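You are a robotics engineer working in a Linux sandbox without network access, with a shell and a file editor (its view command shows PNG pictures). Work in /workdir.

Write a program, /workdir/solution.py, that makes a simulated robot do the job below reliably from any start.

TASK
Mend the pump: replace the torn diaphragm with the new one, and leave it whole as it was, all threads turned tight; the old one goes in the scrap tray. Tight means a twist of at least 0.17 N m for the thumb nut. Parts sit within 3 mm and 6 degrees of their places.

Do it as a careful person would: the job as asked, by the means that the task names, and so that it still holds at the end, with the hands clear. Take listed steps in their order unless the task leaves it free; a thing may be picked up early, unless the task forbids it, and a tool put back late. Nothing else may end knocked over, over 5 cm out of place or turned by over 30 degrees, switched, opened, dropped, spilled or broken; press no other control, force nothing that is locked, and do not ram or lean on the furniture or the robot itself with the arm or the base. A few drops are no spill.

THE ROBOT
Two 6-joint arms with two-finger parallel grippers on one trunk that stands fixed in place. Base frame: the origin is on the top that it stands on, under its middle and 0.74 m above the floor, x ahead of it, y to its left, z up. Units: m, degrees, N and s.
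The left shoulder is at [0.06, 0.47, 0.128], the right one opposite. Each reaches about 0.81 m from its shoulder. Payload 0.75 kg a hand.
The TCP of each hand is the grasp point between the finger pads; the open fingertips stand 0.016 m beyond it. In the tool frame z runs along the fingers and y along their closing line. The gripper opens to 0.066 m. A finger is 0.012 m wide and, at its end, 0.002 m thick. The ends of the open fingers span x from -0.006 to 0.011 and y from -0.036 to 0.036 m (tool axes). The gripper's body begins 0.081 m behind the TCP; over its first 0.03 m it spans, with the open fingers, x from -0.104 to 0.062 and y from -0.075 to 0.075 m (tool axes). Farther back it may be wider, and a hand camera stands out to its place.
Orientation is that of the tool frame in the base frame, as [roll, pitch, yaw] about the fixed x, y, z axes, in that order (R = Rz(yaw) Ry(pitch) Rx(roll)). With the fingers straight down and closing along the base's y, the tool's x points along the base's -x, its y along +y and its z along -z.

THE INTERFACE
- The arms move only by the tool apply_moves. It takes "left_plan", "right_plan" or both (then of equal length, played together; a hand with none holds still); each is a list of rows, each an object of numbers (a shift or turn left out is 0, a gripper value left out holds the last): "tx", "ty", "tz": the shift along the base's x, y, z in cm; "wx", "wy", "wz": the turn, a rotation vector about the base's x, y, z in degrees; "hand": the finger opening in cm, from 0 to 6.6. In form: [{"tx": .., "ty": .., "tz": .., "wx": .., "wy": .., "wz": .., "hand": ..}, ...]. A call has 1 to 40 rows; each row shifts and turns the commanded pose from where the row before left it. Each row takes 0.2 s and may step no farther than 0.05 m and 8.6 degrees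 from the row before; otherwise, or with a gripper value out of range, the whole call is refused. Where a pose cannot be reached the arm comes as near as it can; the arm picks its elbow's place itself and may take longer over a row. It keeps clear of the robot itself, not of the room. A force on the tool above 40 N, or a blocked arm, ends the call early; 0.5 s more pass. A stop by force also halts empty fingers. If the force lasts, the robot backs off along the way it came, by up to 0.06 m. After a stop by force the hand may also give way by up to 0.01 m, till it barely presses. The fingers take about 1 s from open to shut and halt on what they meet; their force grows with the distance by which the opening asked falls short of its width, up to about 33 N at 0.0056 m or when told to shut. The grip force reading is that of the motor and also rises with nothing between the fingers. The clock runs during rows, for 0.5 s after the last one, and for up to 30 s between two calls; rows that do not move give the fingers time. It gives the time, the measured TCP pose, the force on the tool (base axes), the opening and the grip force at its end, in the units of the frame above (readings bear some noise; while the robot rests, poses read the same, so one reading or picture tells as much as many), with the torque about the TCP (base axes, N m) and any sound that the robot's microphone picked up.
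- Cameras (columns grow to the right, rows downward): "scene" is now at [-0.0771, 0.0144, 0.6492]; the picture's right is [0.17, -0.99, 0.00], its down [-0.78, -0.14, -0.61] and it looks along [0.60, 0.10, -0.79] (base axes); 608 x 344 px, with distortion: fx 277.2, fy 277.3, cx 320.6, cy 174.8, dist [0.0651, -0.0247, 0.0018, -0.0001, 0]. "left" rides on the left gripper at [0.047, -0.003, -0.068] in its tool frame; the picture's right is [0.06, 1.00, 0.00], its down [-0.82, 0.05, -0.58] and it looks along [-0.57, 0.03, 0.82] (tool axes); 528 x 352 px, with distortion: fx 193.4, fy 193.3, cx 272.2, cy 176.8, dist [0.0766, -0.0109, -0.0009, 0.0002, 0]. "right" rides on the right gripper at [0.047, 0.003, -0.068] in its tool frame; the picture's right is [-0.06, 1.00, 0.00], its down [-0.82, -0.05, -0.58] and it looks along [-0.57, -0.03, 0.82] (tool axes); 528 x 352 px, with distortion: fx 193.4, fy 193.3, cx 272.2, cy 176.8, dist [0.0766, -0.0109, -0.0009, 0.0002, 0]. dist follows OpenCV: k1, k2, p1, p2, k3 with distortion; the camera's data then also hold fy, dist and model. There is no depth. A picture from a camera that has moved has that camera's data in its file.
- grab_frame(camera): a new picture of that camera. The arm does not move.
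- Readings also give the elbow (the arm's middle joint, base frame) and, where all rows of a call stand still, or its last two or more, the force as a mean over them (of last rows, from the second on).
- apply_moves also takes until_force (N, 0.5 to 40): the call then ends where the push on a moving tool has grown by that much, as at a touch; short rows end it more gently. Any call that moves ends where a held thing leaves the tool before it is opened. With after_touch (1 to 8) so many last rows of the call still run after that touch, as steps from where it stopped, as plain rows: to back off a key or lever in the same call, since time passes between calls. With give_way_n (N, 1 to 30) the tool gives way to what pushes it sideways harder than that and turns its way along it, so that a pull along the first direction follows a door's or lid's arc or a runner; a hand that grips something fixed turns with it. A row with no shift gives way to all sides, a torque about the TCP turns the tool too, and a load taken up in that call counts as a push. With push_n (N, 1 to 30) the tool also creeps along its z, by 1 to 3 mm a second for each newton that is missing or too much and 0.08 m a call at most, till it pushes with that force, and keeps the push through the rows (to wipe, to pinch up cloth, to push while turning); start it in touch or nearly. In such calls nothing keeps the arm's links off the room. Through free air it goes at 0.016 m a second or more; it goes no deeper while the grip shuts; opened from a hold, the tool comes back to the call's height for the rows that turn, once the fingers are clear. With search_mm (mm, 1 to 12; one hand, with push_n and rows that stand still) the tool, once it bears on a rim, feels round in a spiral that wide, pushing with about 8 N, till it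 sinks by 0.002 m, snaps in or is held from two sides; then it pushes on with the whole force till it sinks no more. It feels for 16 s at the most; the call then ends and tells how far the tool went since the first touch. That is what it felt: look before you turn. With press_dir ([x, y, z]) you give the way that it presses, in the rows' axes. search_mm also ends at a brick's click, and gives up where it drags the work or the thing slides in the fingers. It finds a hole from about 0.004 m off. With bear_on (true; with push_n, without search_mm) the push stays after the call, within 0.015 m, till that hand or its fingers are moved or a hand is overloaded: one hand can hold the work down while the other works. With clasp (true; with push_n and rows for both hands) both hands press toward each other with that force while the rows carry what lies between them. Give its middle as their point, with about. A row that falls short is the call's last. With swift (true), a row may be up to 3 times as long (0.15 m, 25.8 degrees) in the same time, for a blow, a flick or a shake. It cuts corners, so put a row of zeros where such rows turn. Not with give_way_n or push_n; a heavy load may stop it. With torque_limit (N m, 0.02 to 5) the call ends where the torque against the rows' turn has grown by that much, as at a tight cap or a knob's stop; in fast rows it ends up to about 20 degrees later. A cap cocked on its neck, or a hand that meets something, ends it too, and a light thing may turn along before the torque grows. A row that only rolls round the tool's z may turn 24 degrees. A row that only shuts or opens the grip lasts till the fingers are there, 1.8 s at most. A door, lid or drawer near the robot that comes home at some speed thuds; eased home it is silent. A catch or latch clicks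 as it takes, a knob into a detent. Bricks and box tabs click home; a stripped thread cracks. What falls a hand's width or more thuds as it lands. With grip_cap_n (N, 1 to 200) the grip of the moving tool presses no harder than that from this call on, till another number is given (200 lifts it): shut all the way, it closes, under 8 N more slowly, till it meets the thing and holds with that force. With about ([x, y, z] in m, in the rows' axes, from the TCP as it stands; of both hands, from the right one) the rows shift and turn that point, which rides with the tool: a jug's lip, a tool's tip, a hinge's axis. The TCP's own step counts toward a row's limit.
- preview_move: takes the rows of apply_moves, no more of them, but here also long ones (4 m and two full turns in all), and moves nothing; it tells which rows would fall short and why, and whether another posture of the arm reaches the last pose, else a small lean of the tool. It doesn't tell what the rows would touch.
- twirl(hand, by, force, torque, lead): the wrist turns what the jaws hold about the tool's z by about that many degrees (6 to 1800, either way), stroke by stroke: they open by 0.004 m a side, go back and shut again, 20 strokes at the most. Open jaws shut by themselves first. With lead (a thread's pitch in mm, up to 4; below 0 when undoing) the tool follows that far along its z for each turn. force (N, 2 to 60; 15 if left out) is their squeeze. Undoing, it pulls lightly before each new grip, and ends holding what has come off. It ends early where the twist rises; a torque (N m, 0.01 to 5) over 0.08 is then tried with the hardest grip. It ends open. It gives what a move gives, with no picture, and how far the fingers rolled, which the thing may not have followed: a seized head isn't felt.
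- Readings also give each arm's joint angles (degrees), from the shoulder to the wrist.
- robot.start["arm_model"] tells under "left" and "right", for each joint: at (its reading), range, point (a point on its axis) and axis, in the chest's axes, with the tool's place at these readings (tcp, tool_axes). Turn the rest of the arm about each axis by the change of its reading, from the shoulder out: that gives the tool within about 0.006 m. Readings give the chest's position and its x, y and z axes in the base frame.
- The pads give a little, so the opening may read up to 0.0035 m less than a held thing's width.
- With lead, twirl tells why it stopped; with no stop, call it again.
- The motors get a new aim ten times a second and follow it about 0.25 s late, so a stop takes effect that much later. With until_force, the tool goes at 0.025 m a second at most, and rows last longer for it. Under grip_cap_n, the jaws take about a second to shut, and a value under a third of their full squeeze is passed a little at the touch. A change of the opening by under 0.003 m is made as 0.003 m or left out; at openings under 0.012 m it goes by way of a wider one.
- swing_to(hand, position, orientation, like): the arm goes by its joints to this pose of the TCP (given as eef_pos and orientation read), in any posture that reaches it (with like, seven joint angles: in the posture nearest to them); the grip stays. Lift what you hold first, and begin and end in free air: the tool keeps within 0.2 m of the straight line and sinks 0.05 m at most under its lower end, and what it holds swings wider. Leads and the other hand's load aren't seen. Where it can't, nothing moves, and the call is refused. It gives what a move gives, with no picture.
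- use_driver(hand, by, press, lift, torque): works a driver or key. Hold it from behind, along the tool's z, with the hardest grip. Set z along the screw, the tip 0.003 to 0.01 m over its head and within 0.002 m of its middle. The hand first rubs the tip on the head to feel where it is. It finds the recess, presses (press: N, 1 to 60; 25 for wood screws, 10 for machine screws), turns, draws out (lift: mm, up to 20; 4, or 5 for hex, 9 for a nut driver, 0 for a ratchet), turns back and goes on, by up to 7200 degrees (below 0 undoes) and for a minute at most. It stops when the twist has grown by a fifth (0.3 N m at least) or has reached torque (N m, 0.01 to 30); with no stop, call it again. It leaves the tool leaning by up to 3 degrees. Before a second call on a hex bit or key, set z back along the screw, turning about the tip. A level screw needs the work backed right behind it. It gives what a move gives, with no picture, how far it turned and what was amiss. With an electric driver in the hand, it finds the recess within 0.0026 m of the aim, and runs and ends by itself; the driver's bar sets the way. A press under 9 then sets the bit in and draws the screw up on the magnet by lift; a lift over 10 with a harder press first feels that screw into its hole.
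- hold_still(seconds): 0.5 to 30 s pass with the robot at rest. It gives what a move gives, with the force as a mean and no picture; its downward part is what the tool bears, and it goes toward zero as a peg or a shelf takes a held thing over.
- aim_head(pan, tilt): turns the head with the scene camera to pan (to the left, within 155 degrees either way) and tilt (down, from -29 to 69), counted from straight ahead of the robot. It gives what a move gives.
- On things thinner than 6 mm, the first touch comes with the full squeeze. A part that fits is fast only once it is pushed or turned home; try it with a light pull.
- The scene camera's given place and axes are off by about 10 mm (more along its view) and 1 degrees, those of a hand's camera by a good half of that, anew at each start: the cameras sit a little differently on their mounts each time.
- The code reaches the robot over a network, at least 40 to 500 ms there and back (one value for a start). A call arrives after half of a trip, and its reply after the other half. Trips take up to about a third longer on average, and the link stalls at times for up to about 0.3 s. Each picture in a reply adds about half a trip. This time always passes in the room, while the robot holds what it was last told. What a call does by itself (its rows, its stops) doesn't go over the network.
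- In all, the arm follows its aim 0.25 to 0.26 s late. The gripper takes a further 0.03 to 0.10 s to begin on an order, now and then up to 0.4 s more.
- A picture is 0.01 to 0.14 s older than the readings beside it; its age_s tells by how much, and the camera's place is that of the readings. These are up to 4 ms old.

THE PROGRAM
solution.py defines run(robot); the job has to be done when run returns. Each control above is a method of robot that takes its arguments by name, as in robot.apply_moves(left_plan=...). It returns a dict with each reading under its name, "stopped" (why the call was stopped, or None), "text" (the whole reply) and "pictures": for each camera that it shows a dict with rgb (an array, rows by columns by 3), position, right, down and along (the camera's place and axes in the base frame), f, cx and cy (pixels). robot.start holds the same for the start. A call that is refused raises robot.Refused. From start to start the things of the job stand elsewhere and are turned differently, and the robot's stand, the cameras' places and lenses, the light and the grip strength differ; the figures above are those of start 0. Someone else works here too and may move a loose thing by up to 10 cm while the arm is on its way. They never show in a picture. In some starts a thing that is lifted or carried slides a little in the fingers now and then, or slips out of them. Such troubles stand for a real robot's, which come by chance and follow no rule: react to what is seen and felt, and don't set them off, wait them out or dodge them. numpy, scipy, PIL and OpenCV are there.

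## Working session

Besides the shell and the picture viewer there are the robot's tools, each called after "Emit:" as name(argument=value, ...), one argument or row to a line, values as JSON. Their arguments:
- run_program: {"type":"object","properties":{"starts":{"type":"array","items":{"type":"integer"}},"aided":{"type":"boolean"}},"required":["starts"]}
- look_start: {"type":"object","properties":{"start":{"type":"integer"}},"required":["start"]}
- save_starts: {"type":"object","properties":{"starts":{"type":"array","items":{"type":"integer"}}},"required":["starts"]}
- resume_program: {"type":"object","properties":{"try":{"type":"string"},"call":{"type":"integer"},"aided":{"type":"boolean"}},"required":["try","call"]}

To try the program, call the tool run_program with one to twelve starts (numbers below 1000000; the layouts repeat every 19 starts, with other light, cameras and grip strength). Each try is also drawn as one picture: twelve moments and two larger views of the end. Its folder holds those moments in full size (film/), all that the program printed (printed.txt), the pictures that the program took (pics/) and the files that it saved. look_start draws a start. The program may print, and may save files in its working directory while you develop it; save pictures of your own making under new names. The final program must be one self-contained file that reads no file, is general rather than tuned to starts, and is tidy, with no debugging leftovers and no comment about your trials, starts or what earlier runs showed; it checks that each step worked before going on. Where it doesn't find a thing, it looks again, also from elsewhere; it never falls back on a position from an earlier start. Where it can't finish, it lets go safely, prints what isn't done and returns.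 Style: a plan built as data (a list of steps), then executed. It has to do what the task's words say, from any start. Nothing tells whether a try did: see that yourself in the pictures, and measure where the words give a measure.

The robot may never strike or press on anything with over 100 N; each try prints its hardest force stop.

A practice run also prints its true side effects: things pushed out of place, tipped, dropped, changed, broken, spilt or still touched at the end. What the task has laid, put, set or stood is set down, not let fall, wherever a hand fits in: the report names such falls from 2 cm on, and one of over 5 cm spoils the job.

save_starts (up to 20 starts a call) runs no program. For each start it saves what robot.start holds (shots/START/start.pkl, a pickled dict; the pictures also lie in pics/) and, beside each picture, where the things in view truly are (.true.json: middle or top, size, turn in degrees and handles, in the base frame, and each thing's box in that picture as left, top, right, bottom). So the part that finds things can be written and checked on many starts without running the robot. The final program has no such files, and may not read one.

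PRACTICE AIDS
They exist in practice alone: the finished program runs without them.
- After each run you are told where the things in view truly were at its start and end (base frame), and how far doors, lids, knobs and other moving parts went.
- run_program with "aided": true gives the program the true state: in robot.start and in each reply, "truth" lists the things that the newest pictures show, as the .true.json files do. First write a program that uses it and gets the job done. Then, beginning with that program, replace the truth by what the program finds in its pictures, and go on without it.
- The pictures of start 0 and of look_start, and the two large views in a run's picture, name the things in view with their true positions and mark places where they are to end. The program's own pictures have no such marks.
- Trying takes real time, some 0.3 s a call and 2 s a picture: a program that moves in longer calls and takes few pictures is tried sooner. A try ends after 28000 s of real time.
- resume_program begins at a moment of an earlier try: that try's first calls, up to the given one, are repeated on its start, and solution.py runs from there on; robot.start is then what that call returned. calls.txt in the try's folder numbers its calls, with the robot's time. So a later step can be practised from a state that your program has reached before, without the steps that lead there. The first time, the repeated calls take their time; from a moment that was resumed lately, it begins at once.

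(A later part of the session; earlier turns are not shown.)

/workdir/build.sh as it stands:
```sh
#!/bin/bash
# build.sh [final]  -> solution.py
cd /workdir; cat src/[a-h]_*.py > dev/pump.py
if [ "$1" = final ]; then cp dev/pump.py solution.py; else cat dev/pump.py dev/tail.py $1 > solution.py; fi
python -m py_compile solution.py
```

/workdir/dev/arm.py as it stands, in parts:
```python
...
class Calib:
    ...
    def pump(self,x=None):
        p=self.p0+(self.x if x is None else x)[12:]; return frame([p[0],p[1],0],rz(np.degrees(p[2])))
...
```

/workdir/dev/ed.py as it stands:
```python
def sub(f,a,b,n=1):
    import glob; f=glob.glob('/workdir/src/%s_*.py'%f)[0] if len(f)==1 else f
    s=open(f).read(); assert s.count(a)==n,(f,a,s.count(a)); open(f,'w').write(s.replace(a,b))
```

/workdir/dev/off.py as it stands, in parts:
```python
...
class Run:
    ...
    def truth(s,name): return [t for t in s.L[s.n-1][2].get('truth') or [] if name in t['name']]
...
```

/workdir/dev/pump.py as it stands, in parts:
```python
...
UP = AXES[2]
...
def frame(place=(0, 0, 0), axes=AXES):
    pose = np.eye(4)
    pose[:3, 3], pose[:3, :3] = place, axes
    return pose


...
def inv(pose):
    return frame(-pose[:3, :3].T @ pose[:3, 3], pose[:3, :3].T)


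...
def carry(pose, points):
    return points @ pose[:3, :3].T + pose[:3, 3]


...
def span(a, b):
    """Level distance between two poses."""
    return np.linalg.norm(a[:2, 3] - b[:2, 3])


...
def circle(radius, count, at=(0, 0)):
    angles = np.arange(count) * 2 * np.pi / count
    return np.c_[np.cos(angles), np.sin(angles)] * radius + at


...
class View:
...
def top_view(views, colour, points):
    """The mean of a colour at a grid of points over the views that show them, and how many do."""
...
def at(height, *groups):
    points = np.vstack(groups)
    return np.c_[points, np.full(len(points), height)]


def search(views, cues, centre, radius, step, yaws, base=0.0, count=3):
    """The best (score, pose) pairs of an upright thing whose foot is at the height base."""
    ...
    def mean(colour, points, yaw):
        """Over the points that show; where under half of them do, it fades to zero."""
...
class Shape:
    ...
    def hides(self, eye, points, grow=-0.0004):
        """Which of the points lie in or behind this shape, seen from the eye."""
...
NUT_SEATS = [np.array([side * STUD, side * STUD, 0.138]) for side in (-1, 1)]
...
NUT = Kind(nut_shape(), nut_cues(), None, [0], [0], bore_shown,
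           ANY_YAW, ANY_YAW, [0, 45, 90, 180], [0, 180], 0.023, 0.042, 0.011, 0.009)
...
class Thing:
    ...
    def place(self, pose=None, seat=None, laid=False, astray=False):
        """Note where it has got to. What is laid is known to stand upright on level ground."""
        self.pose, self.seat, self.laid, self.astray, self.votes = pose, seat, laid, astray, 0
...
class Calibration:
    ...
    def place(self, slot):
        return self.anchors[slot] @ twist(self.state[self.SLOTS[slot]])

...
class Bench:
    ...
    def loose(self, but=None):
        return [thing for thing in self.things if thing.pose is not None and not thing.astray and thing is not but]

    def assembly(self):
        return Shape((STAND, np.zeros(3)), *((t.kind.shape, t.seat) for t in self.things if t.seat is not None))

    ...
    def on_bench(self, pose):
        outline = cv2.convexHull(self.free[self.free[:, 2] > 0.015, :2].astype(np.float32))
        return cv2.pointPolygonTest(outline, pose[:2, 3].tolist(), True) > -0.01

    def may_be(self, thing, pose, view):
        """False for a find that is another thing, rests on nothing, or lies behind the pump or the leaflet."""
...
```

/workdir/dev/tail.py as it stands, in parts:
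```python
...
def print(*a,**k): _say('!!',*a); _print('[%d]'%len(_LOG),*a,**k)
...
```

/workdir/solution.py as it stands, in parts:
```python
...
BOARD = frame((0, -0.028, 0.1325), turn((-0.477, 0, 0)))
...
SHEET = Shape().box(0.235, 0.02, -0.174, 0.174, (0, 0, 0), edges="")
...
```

```bash
cd /workdir && sed -n 421,830p src/g_*.py; cat src/h_*.py
```

```text
        options = []
        for yaw in thing.kind.grasps:
            handicap = 0 if self.serves(arm, thing, pose, yaw) else 0.05
            for tool in (grasp(thing.kind, pose, yaw, pitch) for pitch in PITCHES):
                lean = max(lean_of(tool @ DOWNWARD), lean_of(inv(pose) @ tool @ DOWNWARD))
                tried = sum(abs(tool[:3, 1] @ other[:3, 1]) > 0.9 for other in thing.tried)
                if abs(tool[2, 1]) < (0.15 if thing.kind is NUT else 0.5) and headroom(tool) > HEADROOM:
                    options.append((tool, handicap + 0.001 * lean + 0.03 * tried, tool))
        return options

    def choose_grasp(self, thing, first):
        """An arm that has just seen a loose thing, the first if it can, and its grasp; a tight one only at need."""
        reach = {arm: arm.reach_to(thing.pose) for arm in self.arms}
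        arms = sorted(self.arms, key=lambda arm: 0 if arm is first and reach[arm] < 0.58 else reach[arm])
        for least in (0.002, -0.005):
            seen = False
            for arm in arms:
                if reach[arm] < 0.68 and self.sight(arm, thing, thing.pose):
                    seen, grasps = True, self.grasps(arm, thing, thing.pose)
                    if (tool := choose(arm, grasps, self.blocks(but=thing), thing.kind.opening, least)) is not None:
                        return arm, tool
            if not seen:
                thing.place(thing.pose, astray=True)
                raise Setback(f"the {thing.name} is not where it was")
        raise Setback(f"no hand can get at the {thing.name}")

    def take_up(self, thing, first):
        """Pick a loose thing up."""
        kind, (arm, tool) = thing.kind, self.choose_grasp(thing, first)
        self.travel(arm, shifted(tool, UP * 0.045))
        arm.fingers(kind.opening)
        if not self.see_again(arm, thing, 0.75):
            raise Setback(f"the {thing.name} does not lie as it did")
        tool = min((tool for tool, _, _ in self.grasps(arm, thing, thing.pose)),
                   key=lambda tool: np.linalg.norm(apart(tool, arm.pose)[3:]))
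        thing.tried.append(tool)
        self.descend(arm, tool, heights(kind, thing.pose).max())
        if not self.see_again(arm, thing):
            raise Setback(f"the {thing.name} does not lie between the fingers")
        self.shut_on(arm, thing, pose := thing.pose)
        arm.hold(thing, pose)
        if arm is not first:
            self.shun(pose, 0.025)
        if self.over_pump(pose):
            self.draw_off(arm)
        else:
            arm.move(shifted(arm.pose, UP * 0.04))
            arm.see_grip(arm.look())

    def take_off(self, thing):
        """Draw the head or the diaphragm up off the studs."""
        arm, kind = self.fitter, thing.kind
        holds = [grasp(kind, frame(thing.seat), yaw) for yaw in kind.grasps if not by_ports(kind, yaw)]
        hold = choose(arm, [(self.pump @ hold, 0, hold) for hold in holds], self.blocks(pump=False))
        if hold is None:
            raise Setback(f"there is no room to take the {thing.name}")
        self.travel(arm, shifted(self.pump @ hold, UP * (STUD_TIP + 0.04 - hold[2, 3])))
        arm.fingers(kind.opening)
        self.see_pump(arm.look())
        self.descend(arm, self.pump @ hold, STUD_TIP)
        self.see_pump(arm.look())
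        self.shut_on(arm, thing, self.pump @ frame(thing.seat))
        arm.hold(thing, self.pump @ frame(thing.seat))
        self.draw_off(arm)

    def draw_off(self, arm):
        arm.move(shifted(arm.pose, UP * (STUD_TIP + 0.018 - (arm.pose @ arm.grip)[2, 3])), 0.004, free=False)
        arm.see_grip(arm.look())

    def part_head(self):
        """Draw the head off alone. Where the diaphragm's corners have gone with it, seat both and try anew."""
        self.find(self.head)
        for _ in range(2):
            if self.head.seat is not None:
                self.take_off(self.head)
                view = self.fitter.look()
                corners = carry(self.pump, at(HEAD_SEAT[2], circle(0.0345, 8)[1::2]))
                nearest = np.argsort(np.linalg.norm(corners - view.place[:3, 3], axis=1))[:2]
                if top_view([view], "dark", corners[None, nearest])[0].max() < 0.4:
                    self.fit(self.head)

    def take(self, thing, first):
        """Get a thing into a hand from wherever it is. Returns that arm."""
        self.find(thing)
        if thing.seat is not None:
            (self.undo if thing.kind is NUT else self.take_off)(thing)
        elif not self.holder(thing):
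            self.take_up(thing, first)
        return self.holder(thing)

    def fetch(self, thing, arm):
        """Get a thing squarely into this arm's fingers, by way of the bench if it needs both arms or righting."""
        for _ in range(6):
            if self.take(thing, arm) is arm and arm.holds_square:
                return
            self.lay_down(self.holder(thing), arm)
        raise Setback(f"the {thing.name} could not be brought into the {arm.side} hand")

    def shun(self, place, radius):
        """Lay nothing so near to a place from now on."""
        beyond = np.linalg.norm(self.free[:, :2] - place[:2, 3], axis=1) - radius
        self.free[:, 2] = np.minimum(self.free[:, 2], beyond + ELBOW_ROOM)

    def clear_places(self, arm, taker):
        """Yields places on the bare bench that both arms reach, the handiest first."""
        places, bare = self.free[:, :2], self.free[:, 2]
        for other in (self.tray, self.pump, *(thing.pose for thing in self.loose())):
            bare = np.minimum(bare, np.linalg.norm(places - other[:2, 3], axis=1) - 0.045)
        reach = {a: np.linalg.norm(places - a.chain.shoulder[:2], axis=1) for a in self.arms}
        farther = np.maximum(reach[arm], reach[taker])
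        cost = np.linalg.norm(places - arm.pose[:2, 3], axis=1) * 0.5 + 4 * np.maximum(0.09 - bare, 0)
        cost += 3 * np.maximum(farther - 0.47, 0) + 2 * np.maximum(0.29 - reach[arm], 0)
        cost += np.maximum(0.1 - places[:, 0], 0)
        cost += 0.15 * ramp(reach[self.other(arm)], 0.66, 0.56) * (taker is arm)
        usable = (bare > ELBOW_ROOM) & (farther < 0.575) & (reach[arm] > 0.24)
        while usable.any():
            place = places[usable][cost[usable].argmin()]
            yield np.r_[place, 0]
            usable &= np.linalg.norm(places - place, axis=1) > 0.019

    def parking(self, arm, taker):
        """A pose for the load on the bench, as near to upright as the hand can bring it, that suits the taker too."""
        thing, kind, blocks = arm.load, arm.load.kind, self.blocks()
        let_go, at_rest = best_lie(kind, arm.grip)
        for least, place in product((0.02, 0.012, 0.003), self.clear_places(arm, taker)):
            options = [(upright(place, yaw) @ let_go @ inv(arm.grip), 0, yaw) for yaw in ANY_YAW]
            while (yaw := choose(arm, options, blocks, least=least)) is not None:
                grasps = self.grasps(taker, thing, upright(place, yaw) @ at_rest)
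                ideal = min(handicap for _, handicap, _ in grasps)
                if choose(taker, [g for g in grasps if g[1] < ideal + 0.009], blocks, least=least) is not None:
                    return upright(place, yaw) @ let_go
                options = [option for option in options if option[2] != yaw]
        raise Setback(f"there is no clear place for the {thing.name}")

    def set_down(self, arm, pose):
        """Lower the load from just above a pose till it bears, let go, and see how it lies."""
        thing = arm.load
        arm.move(shifted(pose, UP * 0.012) @ inv(arm.grip))
        depth = 0.012 - arm.lower(shifted(pose, UP * -0.012) @ inv(arm.grip))
        if abs(depth) > (0.009 if arm.grip_seen else 0.02):
            raise Setback(f"the {thing.name} did not come to rest as expected")
        thing.place(frame((*(arm.pose @ arm.grip)[:2, 3], pose[2, 3]), pose[:3, :3]), laid=lean_of(pose) < 1,
                    astray=True)
        self.let_go(arm, 0.05)
        arm.calibration.expect("loose", thing.pose, *((0.002, 0.005) if thing.laid else (0.005, 0.12)))
        self.see_again(arm, thing)
        thing.laid = not thing.astray and lean_of(thing.pose) < 10
        if thing.astray:
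            raise Setback(f"the {thing.name} does not show where it was laid")

    def lay_down(self, arm, taker):
        """Lay an arm's load at a clear place on the bench."""
        pose = self.parking(arm, taker)
        arrived = self.gets_to(arm, shifted(pose, UP * 0.045) @ inv(arm.grip))
        if not arrived or covered(arm.look_past_load(), "green", pose, 8) > 0.08:
            self.shun(pose, 0.075)
            raise Setback("something lies at the chosen place" if arrived else "there is no way to the chosen place")
        if headroom(pose @ inv(arm.grip)) < HEADROOM / 2:
            raise Setback(f"the {arm.load.name} has swung in the fingers")
        self.set_down(arm, pose)

    def lay_aside(self, thing):
        """Take a part off the pump and lay it upright on the bench."""
        for _ in range(6):
            self.lay_down(self.take(thing, self.fitter), self.fitter)
            if thing.laid:
                return
        raise Setback(f"the {thing.name} could not be laid upright")

    def see_tray(self, arm):
        """Look at the tray from one side, where the load does not hide it."""
        stands = [fingers_down((*self.tray[:2, 3], 0.2), yaw) @ frame((-0.01, side, 0))
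                  for yaw, side in product(range(0, 360, 30), (-0.16, 0.16))]
        stand = choose(arm, [(pose, 0.1 * span(pose, arm.pose), pose) for pose in stands], self.blocks())
        if stand is None:
            raise Setback("the tray is out of reach")
        self.travel(arm, stand)
        score, seen = search([arm.look_past_load()], TRAY_CUES, self.tray[:2, 3], 0.13, 0.002, range(0, 180, 3))[0]
        if score < 0.55:
            self.find_tray()
            raise Setback("the tray is not where it was")
        moved, self.tray = span(seen, self.tray), seen
        if moved > 0.04:
            raise Setback("the tray has been moved")

    def over_tray(self, arm):
        """Bring the load over a place in the tray. Returns that place and a picture of it."""
        places = [self.tray @ upright((x, 0, TRAY_FLOOR), yaw) for x in (0, -0.015, 0.015) for yaw in (0, 90, 180, 270)]
        pose = choose(arm, [(p @ inv(arm.grip), span(p, self.tray) * 0.5, p) for p in places], self.blocks())
        if pose is None:
            raise Setback("the tray is out of reach")
        self.travel(arm, shifted(pose, UP * 0.05) @ inv(arm.grip))
        return pose, arm.look_past_load()

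    def measure_tray(self, arm, view):
        """Place the tray better by its outline in a picture from close above. Returns by how much."""
        before = self.tray
        arm.calibration.expect("loose", before, 0.002, 0.004)
        fit = measure(view, TRAY_OUTLINE, *arm.calibration.predict("loose", arm.joints), tries=80, reach=24, enough=1)
        if fit.quality > 0.8:
            seen = view.place @ fit.pose
            self.tray = upright((*seen[:2, 3], 0), yaw_of(seen))
        return span(before, self.tray)

    def scrap(self, thing):
        """Lay a thing in the middle of the tray."""
        nearest = min(self.arms, key=lambda arm: arm.reach_to(self.tray))
        arm = self.fitter if self.fitter.reach_to(self.tray) < 0.54 else nearest
        self.fetch(thing, arm)
        self.see_tray(arm)
        pose, view = self.over_tray(arm)
        if self.measure_tray(arm, view) > 0.007:
            pose, view = self.over_tray(arm)
        if covered(view, "red", pose, 11) > 0.05:
            raise Setback("the tray is not under the hand")
        self.set_down(arm, pose)
        view = thing.last_view.without(thing.kind.shape, thing.pose)
        if not thing.laid or covered(view, "red", thing.pose, 10) > 0.1:
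            raise Setback(f"the {thing.name} does not lie in the tray")

    def fit(self, thing):
        """Put a part over the studs and carry it down to its seat, a nut to the start of its thread."""
        self.find(thing)
        if thing.seat is not None:
            return
        arm, seat = self.fitter, thing.home + UP * THREAD_LENGTH * (thing.kind is NUT)
        self.fetch(thing, arm)
        if (place := self.seating(thing, arm.grip)) is None:
            self.lay_down(arm, arm)
            raise Setback(f"there is no room to fit the {thing.name} as it is held")

        def tool(height, aside=(0, 0)):
            return self.pump @ shifted(place, (*aside, height - place[2, 3])) @ inv(arm.grip)

        self.travel(arm, tool(STUD_TIP + 0.02))
        height = STUD_TIP + 0.02
        for aside in PROBES:
            if height < STUD_TIP - 0.005:
                arm.move(tool(height + 0.002, aside), free=False)
            else:
                arm.move(tool(max(height, STUD_TIP + 0.004), aside), 0.004, free=False)
                self.line_up(lambda: tool(STUD_TIP + 0.004, aside))
            arm.lower(tool(seat[2] - 0.004, aside))
            arm.see_grip(arm.look())
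            if (height := (inv(self.pump) @ arm.pose @ arm.grip)[2, 3]) < seat[2] + 0.003:
                break
        else:
            raise Setback(f"the {thing.name} does not go down to its seat")
        thing.place(seat=seat)
        self.let_go(arm, STUD_TIP + 0.04 - arm.pose[2, 3])
        self.check_seat(thing)

    def line_up(self, aim):
        """Bring the load over the studs, by pictures that show both."""
        arm = self.fitter
        for _ in range(3):
            view = arm.look()
            slid = arm.see_grip(view)
            if not arm.holds_square:
                raise Setback(f"the {arm.load.name} does not sit well in the fingers")
            self.see_pump(view, 0.7)
            near = np.linalg.norm(apart(aim(), arm.pose)[:3]) < 0.003
            if not near:
                arm.move(aim(), 0.005)
            arm.settle(aim())
            if near and slid < 0.0008:
                return

    # ---- the nuts

    def on_nut(self, nut, roll, offset=0.0):
        """The tool's pose round a nut at a roll of the wrist, with the nut this far along the pads."""
        place = carry(self.pump, nut.seat + UP * NUT_GRASP_HEIGHT)
        yaw = self.fitter.chain.bearing(place) + roll - yaw_of(self.pump)
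        return frame(place, self.pump[:3, :3]) @ fingers_down((0, 0, 0), yaw) @ frame((-offset, 0, 0))

    def stroke_ends(self, nut):
        """The widest range of rolls over which the hand on a nut keeps clear."""
        blocks = self.blocks(pump=False)
        runs = groupby(range(-140, 141, 10), lambda r: room(self.fitter, [self.on_nut(nut, r)], blocks, 0.035) > 0.004)
        widest = max((list(rolls) for clear, rolls in runs if clear), key=len, default=[])
        if len(widest) < 8:
            raise Setback(f"there is no room to turn the {nut.name}")
        return widest[0], widest[-1]

    def reach_nut(self, nut, roll, offset=0.0):
        """Bring the open fingers round a nut on its stud, at a roll of the wrist."""
        arm, goal = self.fitter, self.on_nut(nut, roll)
        if span(arm.pose, goal) > 0.008 or arm.pose[2, 3] > goal[2, 3] + 0.012:
            self.travel(arm, shifted(self.on_nut(nut, roll, offset), UP * 0.03))
            arm.fingers(NUT.opening)
            self.see_pump(arm.look())
            self.descend(arm, self.on_nut(nut, roll, offset), nut.seat[2] + NUT_TOP)
        else:
            if (sunk := goal[2, 3] - arm.pose[2, 3]) > 0.003:
                arm.move(shifted(arm.pose, UP * sunk))
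            arm.roll(roll - arm.rolled)
            arm.settle(self.on_nut(nut, arm.rolled, offset), 0.0006, 0.0018)

    def grip_nut(self, nut, force):
        self.shut_on(self.fitter, nut, self.pump @ frame(nut.seat), force)

    def stroke(self, nut, start, end, force, push=0.0, **options):
        """Turn a nut from one roll of the wrist to another. False if a torque limit ended it."""
        arm = self.fitter
        self.reach_nut(nut, start)
        self.grip_nut(nut, force)
        if push:
            arm.move(shifted(arm.pose, UP * -push), free=False)
        return arm.roll(end - start, **options)

    def undo(self, nut):
        """Break a nut loose, spin it up the stud and lift it off."""
        arm = self.fitter
        low, high = self.stroke_ends(nut)
        self.reach_nut(nut, (low + high) / 2 - 20, PAD_MIDDLE)
        if turns_up(nut) > 0.8 * THREAD_TURNS:
            self.grip_nut(nut, CARRY_FORCE)
            if self.comes_off(nut):
                return
        self.grip_nut(nut, FULL_FORCE)
        for _ in range(4):
            arm.roll(10)
        if abs(arm.torque) > 0.14:
            raise Setback(f"the {nut.name} does not come loose")
        turns, risen = (high - low) / 360, turns_up(nut)
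        for _ in range(int(2 * THREAD_TURNS / turns)):
            arm.fingers(NUT_CLEARED)
            self.stroke(nut, low, high, CARRY_FORCE)
            risen += turns
            nut.seat = seat_after(nut, turns)
            if risen > THREAD_TURNS + 0.6 and self.comes_off(nut):
                return
        raise Setback(f"the {nut.name} does not come off")

    def comes_off(self, nut):
        """Try a light pull on a nut, and go on lifting if it follows."""
        arm, start = self.fitter, self.fitter.pose
        arm.move(shifted(start, UP * 0.005), 0.002, free=False)
        risen = arm.pose[2, 3] - start[2, 3]
        if risen > 0.0025:
            arm.hold(nut, self.pump @ frame(nut.seat + UP * risen))
            self.draw_off(arm)
        return risen > 0.0025

    def run_down(self, nut):
        """Spin a nut down, at first with a light push, till it bears on the head; if it binds sooner, back it off."""
        self.fit(nut)
        arm = self.fitter
        low, high = self.stroke_ends(nut)
        turns = (high - low) / 360
        for left in reversed(range(int((THREAD_TURNS + 4) / turns))):
            push = 0.0015 * (turns_up(nut) > THREAD_TURNS / 2)
            free = self.stroke(nut, high, low, SPIN_FORCE, push, torque_limit=0.07)
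            arm.fingers(NUT_CLEARED)
            nut.seat = seat_after(nut, -turns)
            if not (free and left):
                self.check_seat(nut)
                if turns_up(nut) < THREAD_TURNS / 2:
                    arm.move(shifted(arm.pose, UP * 0.035))
                    return
            if not free:
                self.stroke(nut, (low + high) / 2, high, CARRY_FORCE)
                arm.fingers(NUT_CLEARED)
        raise Setback(f"the {nut.name} does not run down")

    def tighten(self, nut):
        """Turn a nut in small steps till the twist, less the wrist's own friction, is well past tight."""
        if nut.seat is None:
            self.run_down(nut)
        arm, best = self.fitter, 0

        def felt():
            arm.roll(-2)
            return arm.torque

        low, high = self.stroke_ends(nut)
        self.reach_nut(nut, (low + high) / 2 + 35, PAD_MIDDLE)
        friction, twists = max(np.mean([felt() for _ in range(3)]), 0.03), [0]
        self.grip_nut(nut, FULL_FORCE)
        while best < AIMED_TWIST and len(twists) < 30:
            twists.append(felt() - friction)
            best = max(best, min(twists[-2:]))
        arm.fingers(NUT.opening)
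        if best < TIGHT:
            self.run_down(nut)
            raise Setback(f"the {nut.name} is not tight yet")
        arm.move(shifted(arm.pose, UP * 0.035))
        self.check_seat(nut)
        print(f"The {nut.name} is tight at {best:.2f} N m.")

    # ---- when something goes wrong

    def recover(self):
        """Take the hands straight up out of contact, opening those that hold nothing."""
        for arm in self.arms:
            if arm not in self.resting and self.pump is not None:
                if not arm.load:
                    arm.fingers(DIAPHRAGM.opening if arm.gap > 0.045 else NUT.opening)
                on_pump = span(arm.pose, self.pump) < 0.05 and arm.pose[2, 3] > 0.1
                rise = (STUD_TIP + 0.05 if on_pump else 0.065) - arm.pose[2, 3]
                if rise > 0:
                    arm.move(shifted(arm.pose, UP * rise), 0.004, free=False)

    def empty_hands(self):
        for arm in self.arms:
            if arm.load:
                self.lay_down(arm, arm)


# ---------------------------------------------------------------- the plan

Step = namedtuple("Step", "words action arguments", defaults=[()])
ATTEMPTS = 9


def make_plan(job):
    first, second = job.nuts
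    return [
        Step("find the leaflet, to keep clear of it", job.find_leaflet),
        Step("find the pump and the tray", job.survey),
        Step("measure the pump", job.measure_pump),
        Step("find the new diaphragm", job.find, [job.new]),
        Step("take the first nut off", job.lay_aside, [first]),
        Step("take the second nut off", job.lay_aside, [second]),
        Step("part the head from the torn diaphragm", job.part_head),
        Step("lay the head aside", job.lay_aside, [job.head]),
        Step("put the torn diaphragm in the scrap tray", job.scrap, [job.torn]),
        Step("fit the new diaphragm", job.fit, [job.new]),
        Step("put the head back", job.fit, [job.head]),
        Step("put the first nut on and run it down", job.run_down, [first]),
        Step("put the second nut on and run it down", job.run_down, [second]),
        Step("tighten the first nut", job.tighten, [first]),
        Step("tighten the second nut", job.tighten, [second]),
        Step("take the hands clear", job.rest_both),
    ]


def carry_out(job, step, troubled=False):
    """Do a step, going at it again after each setback. True if it worked."""
    for _ in range(ATTEMPTS):
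        try:
            if troubled:
                job.recover()
            step.action(*step.arguments)
            return True
        except (Setback, job.robot.Refused, ValueError) as trouble:
            print(f"{step.words}: {trouble}")
            troubled = True
    return False


def run(robot):
    job = Job(robot)
    plan = make_plan(job)
    for index, step in enumerate(plan):
        if not carry_out(job, step):
            for last in (Step("set down what is held", job.empty_hands), plan[-1]):
                carry_out(job, last, troubled=True)
            print("Not done:", "; ".join(left.words for left in plan[index:]))
            return
    print("The pump is mended.")
```

```bash
cd /workdir && ls runs | tail -30; cat dev/tail.py; cat dev/x2.py; ls dev
```

```text
053_start606
053_start607
053_start608
053_start609
053_start610
053_start611
054_start600
054_start601
054_start602
054_start603
054_start604
054_start605
054_start606
054_start607
054_start608
054_start609
054_start610
054_start611
055_start620
055_start621
055_start622
055_start623
055_start624
055_start625
055_start626
055_start627
055_start628
055_start629
055_start630
055_start631

# ---- development only
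import pickle as _pickle, time as _time, functools as _ft, os as _os
np.set_printoptions(precision=1, suppress=True, linewidth=220)
_T={}; _LOG=[]; _OUT=[]; _FITS=[]
_MM=np.r_[[1e3]*3,[57.3]*3]
def _say(*a): _OUT.append('%4d '%len(_LOG)+' '.join(str(x) for x in a))
class _Rec:
    def __init__(s,robot): s._r=robot; s.start=robot.start; s.Refused=robot.Refused
    def __getattr__(s,name):
        def call(**kw):
            t=_time.time()
            try: r=getattr(s._r,name)(**kw); _T[name]=_T.get(name,0)+_time.time()-t
            except s.Refused as e:
                _LOG.append((name,kw,str(e))); raise
            _LOG.append((name,kw,r))
            if r.get('stopped'): _say('   STOPPED',name,r['stopped'])
            extra=[l for l in r['text'].split('\n') if 'sound' in l.lower() or 'heard' in l.lower()]
            if extra: _say('   SOUND',extra)
            return r
        return call
def _wrap(cls,name,after=None,before=None):
    f=getattr(cls,name) if cls else globals()[name]
    @_ft.wraps(f)
    def g(*a,**k):
        if before: before(*a,**k)
        r=f(*a,**k)
        if after: after(r,*a,**k)
        return r
    setattr(cls,name,g) if cls else globals().__setitem__(name,g)
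def _nm(x): return getattr(x,'name',None) or getattr(x,'side',None) or ''
def _p(P): return 'None' if P is None else '%s y%.1f l%.1f'%(P[:3,3]*1e3,yaw_of(P),lean_of(P))
def _F(arm):
    r=_LOG[-1][2]; return 'F%s'%np.array(r[arm.side+'_force'])
def _truth(name):
    for n,k,r in _LOG[::-1]:
        if n=='grab_frame': return [(t['centre'],t['yaw'],t['tilt']) for t in r.get('truth') or [] if t['name']==name]
for _n in 'take_up take_off fetch lay_down scrap fit undo run_down tighten sight measure_pump survey recover set_down check_seat shut_on see_tray'.split():
    _wrap(Job,_n,before=lambda s,*a,_n=_n,**k:_say('>',_n,*[_nm(x) for x in a if _nm(x)]))
_wrap(Job,'find',before=lambda s,t:t.astray and _say('> find',t.name,_p(t.pose)))
def _m(r,view,shape,guess,spread,*a,**k):
    _say('      fit#%d q%.2f'%(len(_FITS),r.quality),untwist(inv(guess)@r.pose)*_MM); _FITS.append((view,shape,r,a[0] if a else ()) if _os.environ.get('REPLAY') else None)
_wrap(None,'measure',_m)
_wrap(None,'search',lambda r,*a,**k:_say('      search',*['%.2f %s'%(s,_p(P)) for s,P in r[:2]]))
_wrap(None,'covered',lambda r,v,c,*a:_say('    covered',c,'%.3f'%r))
_wrap(None,'nut_lies',lambda r,v,p:_say('      lie',_p(r[0][r[1].argmax()])))
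_wrap(None,'best_route',lambda r,arm,*a:_say('    route',arm.side,r and [(arm.chain.pose(q)[:3,3]*1e3).round() for q in r]))
_wrap(Arm,'settle',lambda r,a,P,*x:_say('    settle',apart(a.pose,P)*_MM))
_wrap(Arm,'lower',lambda r,a,P:_say('    lower',apart(a.pose,P)*_MM,_F(a)))
_wrap(Arm,'roll',lambda r,a,by,**k:_say('    roll %.0f'%a.rolled,'Mz',_LOG[-1][2][a.side+'_torque'][2],_F(a),'gap',a.gap,r) if a.gap<0.03 else None)
_wrap(Arm,'see_grip',lambda r,a,v:_say('    grip',untwist(a.grip@DOWNWARD)*_MM,'gap',a.gap,'square',a.holds_square,'world',_p(a.pose@a.grip)))
_wrap(Job,'track',lambda r,s,a,t,v,**k:_say('    track',t.name,r and _p(t.pose),r and [round(float(t.kind.mark(v,r.pose@upright((0,0,0),k))),2) for k in t.kind.alike]))
_wrap(Job,'see_seated',lambda r,s,t,v:_say('    seated',t.name,r,None if t.seat is None else t.seat*1e3))
_wrap(Job,'measure_pump',lambda r,s:_say('    pump',_p(s.pump),np.degrees(s.fitter.calibration.state[:6]),s.fitter.calibration.state[6:12]*_MM))
_wrap(Job,'measure_tray',lambda r,s,*a:_say('    tray moved %.1f'%(r*1e3),_p(s.tray)))
import copy as _copy
_SNAPS={}; _JOB=[]; _AK=('command','way','grip','grip_seen','finger_quality')
def _snap(job):
    return _copy.deepcopy(dict(arms=[dict(cal={k:getattr(a.calibration,k) for k in ('state','spread','anchors','nominal_mount')},fr=vars(a.friction),load=a.load and a.load.name,
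        **{k:getattr(a,k) for k in _AK+('joints','gap')},resting=a in job.resting) for a in job.arms],
        things=[{k:v for k,v in vars(t).items() if k not in ('kind','last_view')} for t in job.things],fitter=job.fitter and job.fitter.side,**{k:getattr(job,k) for k in ('pump','tray','leaflet')}))
def _restore(job,s,live=False):
    s=_copy.deepcopy(s)
    for t,d in zip(job.things,s['things']): vars(t).update(d); t.votes=d.get('votes',0)
    job.resting.clear()
    for a,d in zip(job.arms,s['arms']):
        vars(a.calibration).update(d['cal']); vars(a.friction).update(d['fr']); a.load=next((t for t in job.things if t.name==d['load']),None)
        for k in _AK+(() if live else ('joints','gap')): setattr(a,k,d.get(k))
        if d['resting']: job.resting.add(a)
    job.fitter=next((a for a in job.arms if a.side==s['fitter']),None)
    for k in ('pump','tray','leaflet'): setattr(job,k,s[k])
_wrap(Job,'__init__',lambda r,s,*a:_JOB.append(s))
_wrap(Arm,'look',lambda r,a:_SNAPS.__setitem__(('look',len(_LOG)),_snap(_JOB[-1])))
_wrap(None,'carry_out',before=lambda job,step,**k:(_say('STEP',step.words),_SNAPS.__setitem__(('step',len(_LOG)),_snap(job))))
_print=print
def print(*a,**k): _say('!!',*a); _print('[%d]'%len(_LOG),*a,**k)
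_run=run
def run(robot):
    t=_time.time()
    try: _run(_Rec(robot))
    finally:
        if not _os.environ.get('REPLAY'):
            open('trace.txt','w').write('\n'.join(_OUT)+'\n'); _pickle.dump((robot.start,_LOG),open('rec.pkl','wb')); _pickle.dump((_SNAPS,_JOB[-1].free),open('snaps.pkl','wb'))
        _print('calls',len(_LOG),'real %.0f s'%(_time.time()-t),{k:round(v) for k,v in _T.items()},'cpu %.0f'%_time.process_time())

_wrap(Job,'see_askew',lambda r,s,t,v:_say('    askew',t.name,r))
_wrap(Job,'confirm',lambda r,s,a,t:_say('    confirm',t.name,r))

def _nuts(): 
    for n,k,r in _LOG[::-1]:
        if n=='grab_frame': return [((np.array(t['centre'])*1e3).round().tolist(),t['tilt']) for t in r.get('truth') or [] if 'nut' in t['name']]
def _drop(job,thing):
    arm=job.holder(thing); arm.load=None; thing.place(arm.pose@arm.grip,astray=True); arm.fingers(0.042)
    job.robot.hold_still(seconds=1.5); arm.look()
def _run(robot):
    job=Job(robot); rng=np.random.default_rng(int(abs(robot.start['left_eef_pos'][0]*1e4)+abs(robot.start['right_eef_pos'][1]*1e6)+robot.start['pictures']['left']['rgb'].sum()))
    for step in make_plan(job)[:4]: carry_out(job,step)
    arm=job.fitter; count=0
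    for t in job.nuts:
        if not carry_out(job,Step('first',job.fetch,[t,arm])): return
        while count<8:
            count+=1; mode=rng.choice(['stud','pump','path','path','low']); a=rng.uniform(0,6.28); u=np.array([np.cos(a),np.sin(a),0])
            def go():
                job.fetch(t,arm)
                if mode in('stud','pump'):
                    d,h=(rng.uniform(0.001,0.004),rng.uniform(0.001,0.012)) if mode=='stud' else (rng.uniform(0.005,0.06),rng.uniform(0.015,0.06))
                    place=job.seating(t,arm.grip); P=job.pump@shifted(place,u*d+UP*(STUD_TIP+h-place[2,3]))@inv(arm.grip)
                    job.travel(arm,shifted(P,UP*0.02)); arm.move(P,0.005); arm.settle(P)
                else:
                    P=job.parking(arm,arm); s=rng.uniform(0,1) if mode=='path' else 0
                    P=shifted(P,UP*(0.045+(0.2*rng.uniform(0.3,1) if mode=='path' else 0))+(job.pump[:3,3]-P[:3,3])*s*0.7)
                    P=shifted(P,UP*(0.2-P[2,3])*(P[2,3]<0.2 and span(P,job.pump)<0.14))
                    job.travel(arm,P@inv(arm.grip))
            if not carry_out(job,Step('go',go)): return
            _drop(job,t); n=len(_LOG); print('DROP',mode,_nuts())
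            ok=carry_out(job,Step('back',job.fetch,[t,arm]),troubled=True); print('RESULT',ok,len(_LOG)-n)
            if not ok: break
        if count>=8: break
    carry_out(job,Step('set down',job.empty_hands),troubled=True); job.rest_both()
ATTEMPTS=4
__pycache__
arm.py
ba1.pkl
ba1.py
collect.py
devlib.py
ed.py
exp.py
final_042.py
final_045.py
final_051.py
geo.py
kin.py
off.py
parts.py
pump.py
rec.py
replay.py
res.py
s1.py
s2.py
s3.py
s4.py
s5.py
s6.py
sum.sh
t1.pkl
t1.py
t10.py
t11.py
t12.py
t13.py
t14.py
t15.py
t16.py
t17.py
t18.py
t19.py
t2.py
t20.py
t21.py
t22.py
t23.py
t24.py
t25.py
t26.py
t27.py
t28.py
t29.py
t3.py
t30.py
t31.py
t32.py
t33.py
t34.py
t35.py
t4.pkl
t4.py
t40.py
t41.py
t42.py
t43.py
t44.py
t45.py
t46.py
t47.py
t48.py
t49.py
t5.pkl
t5.py
t50.pkl
t50.py
t51.py
t51_0.pkl
t51_1.pkl
t51a.log
t51b.log
t52.py
t53.py
t54.py
t55.py
t56.py
t57.pkl
t57.py
t58.py
t59.py
t6.py
t60.py
t61.py
t62.py
t63.py
t64.py
t65.py
t65_0.pkl
t65_1.pkl
t65a.log
t65b.log
t66.pkl
t66.py
t67.py
t68.py
t7.py
t8.py
t9.py
tail.py
track.py
x1.py
x2.py
x3.py
zoom.py
```

```bash
cd /workdir && cp -r src src_055 && cat > dev/t70.py <<'E'
# how often does the ring test let a candidate through that may_be rejects now, and is it a true nut?
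import sys; from off import *
for run in sys.argv[1:]:
    R=Run(run); job=R.job; new=[]
    for n in R.looks:
        arm,view=R.at(n)
        for thing in job.nuts:
            if not thing.astray or thing.laid or thing.pose is None: continue
            c=carry(view.place,np.array([0,0,1.0]))-view.place[:3,3]; place=view.place[:3,3]-c*view.place[2,3]/c[2]
            if np.linalg.norm(place[:2]-view.place[:2,3])>0.4: continue
            for score,pose in search([view],NUT.cues,place[:2],0.14,0.0015,NUT.yaws):
                if score>0.45 and not job.may_be(thing,pose,view):
                    top=pose[None,:3,3]+UP*0.015
                    ring=top_view([view],"ground",(pose[:3,3]+at(0.01,circle(0.023,16)))[None])[0].mean()
                    d=min([np.linalg.norm(np.array(t['centre'][:2])-pose[:2,3]) for t in R.truth('nut')] or [9])
                    dn=min([span(pose,t.pose) for t in job.loose(thing) if t.kind is NUT] or [9])
                    eye=view.place[:3,3]; scr=[(job.assembly(),job.pump)]+[(NUT.shape,job.pump@frame(s)) for s in NUT_SEATS]
                    hid=any(s.hides(carry(inv(p),eye),carry(inv(p),top))[0] for s,p in scr)
                    if dn>0.0184 and not hid and job.on_bench(pose): new.append((n,round(score,2),round(float(ring),2),round(d*1e3)))
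    print(run,'true',[x for x in new if x[3]<20][:12],'\n   false',len([x for x in new if x[3]>=20]),sorted([x for x in new if x[3]>=20],key=lambda x:-x[2])[:6],flush=True); _OUT.clear() if '_OUT' in globals() else 0
E
cd dev && cat ../src/[a-h]_*.py > pump.py && nproc && (for s in 620 623 626 628 630 631; do timeout 550 python t70.py 055_start$s > t70_$s.log 2>&1 & done; wait; cat t70_*.log)
```

```text
2
055_start620 true [(117, 0.67, 0.22, 18), (158, 0.95, 0.63, 10), (162, 1.01, 0.54, 9), (423, 0.94, 0.27, 11), (444, 0.83, 0.3, 11)] 
   false 22 [(540, 0.68, 0.6, 53), (242, 0.81, 0.56, 61), (436, 0.54, 0.56, 108), (510, 0.69, 0.56, 52), (429, 0.82, 0.55, 72), (236, 0.85, 0.53, 66)]
055_start623 true [] 
   false 0 []
055_start626 true [(305, 1.01, 0.48, 9), (308, 1.01, 0.51, 8), (324, 0.95, 0.81, 9), (336, 1.0, 0.79, 8), (338, 1.01, 0.78, 2), (364, 1.0, 0.74, 9), (396, 1.01, 0.47, 9), (408, 0.61, 0.84, 10), (420, 1.0, 0.79, 6), (422, 1.01, 0.78, 2), (444, 1.0, 0.74, 8), (476, 1.01, 0.4, 9)] 
   false 45 [(543, 0.68, 0.55, 364), (740, 1.01, 0.52, 9000), (740, 1.01, 0.52, 9000), (513, 0.49, 0.42, 353), (632, 0.52, 0.41, 373), (1076, 0.8, 0.38, 183)]
055_start628 true [(191, 0.73, 0.5, 11), (191, 0.53, 0.25, 11), (196, 0.77, 0.49, 10), (201, 0.99, 0.29, 4), (205, 1.0, 0.42, 18), (215, 1.01, 0.2, 16), (251, 1.01, 0.19, 15), (254, 1.01, 0.08, 11), (270, 1.01, 0.22, 16), (273, 1.01, 0.12, 10), (288, 1.01, 0.21, 16), (291, 1.01, 0.11, 10)] 
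   false 32 [(603, 0.54, 0.38, 58), (769, 0.51, 0.38, 57), (519, 0.53, 0.37, 58), (687, 0.52, 0.35, 58), (609, 0.46, 0.34, 51), (750, 0.51, 0.34, 48)]
055_start630 true [(406, 1.01, 0.79, 5), (410, 1.01, 0.94, 4), (413, 1.01, 0.89, 2), (417, 1.01, 0.71, 5), (422, 1.01, 1.0, 4), (425, 1.01, 0.8, 3), (448, 1.01, 0.62, 5), (455, 1.01, 0.94, 5), (469, 1.01, 0.5, 16), (503, 1.01, 0.95, 4), (506, 1.01, 0.88, 2), (510, 1.01, 0.67, 6)] 
   false 224 [(138, 0.83, 0.56, 129), (244, 0.86, 0.56, 106), (300, 0.86, 0.56, 110), (611, 1.01, 0.5, 40), (177, 0.96, 0.49, 165), (912, 0.58, 0.49, 167)]
055_start631 true [] 
   false 29 [(253, 0.79, 0.5, 50), (164, 0.57, 0.12, 246), (192, 0.55, 0.0, 278), (215, 0.99, 0.0, 202), (215, 0.84, 0.0, 237), (555, 1.01, 0.0, 208)]
```

```bash
cd /workdir/dev && python - <<'E'
from ed import sub
sub('g','''        """False for a find that is another thing, rests on nothing, or lies behind the pump or the leaflet."""
        pump, eye, top = self.assembly(), view.place[:3, 3], pose[None, :3, 3] + UP * 0.015
''','''        """False for a find that is another thing, rests on nothing, or lies behind the pump or the leaflet."""
        pump, eye, top = self.assembly(), view.place[:3, 3], pose[None, :3, 3] + UP * 0.015
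        ring = pose[:3, 3] + at(0.01, circle(thing.kind.width, 16))
        alone = top_view([view], "ground", ring[None])[0].mean() > 0.65
''')
sub('g','''        screens += [] if self.leaflet is None else [(SHEET, self.leaflet @ BOARD)]''','''        screens += [] if self.leaflet is None or alone else [(SHEET, self.leaflet @ BOARD)]''')
sub('g','''                             if thing.kind is NUT or thing.kind is t.kind)''','''                             if thing.kind is t.kind or (thing.kind is NUT and not alone))''')
E
cd .. && ./build.sh final && awk 'length>120' solution.py; python -m pyflakes solution.py 2>&1 | head; grep -n -i -E "start[0-9]|trial|debug|truth|pickle|open\(" solution.py; wc -l solution.py
```

```text
python3.13: No module named pyflakes
2017 solution.py
```

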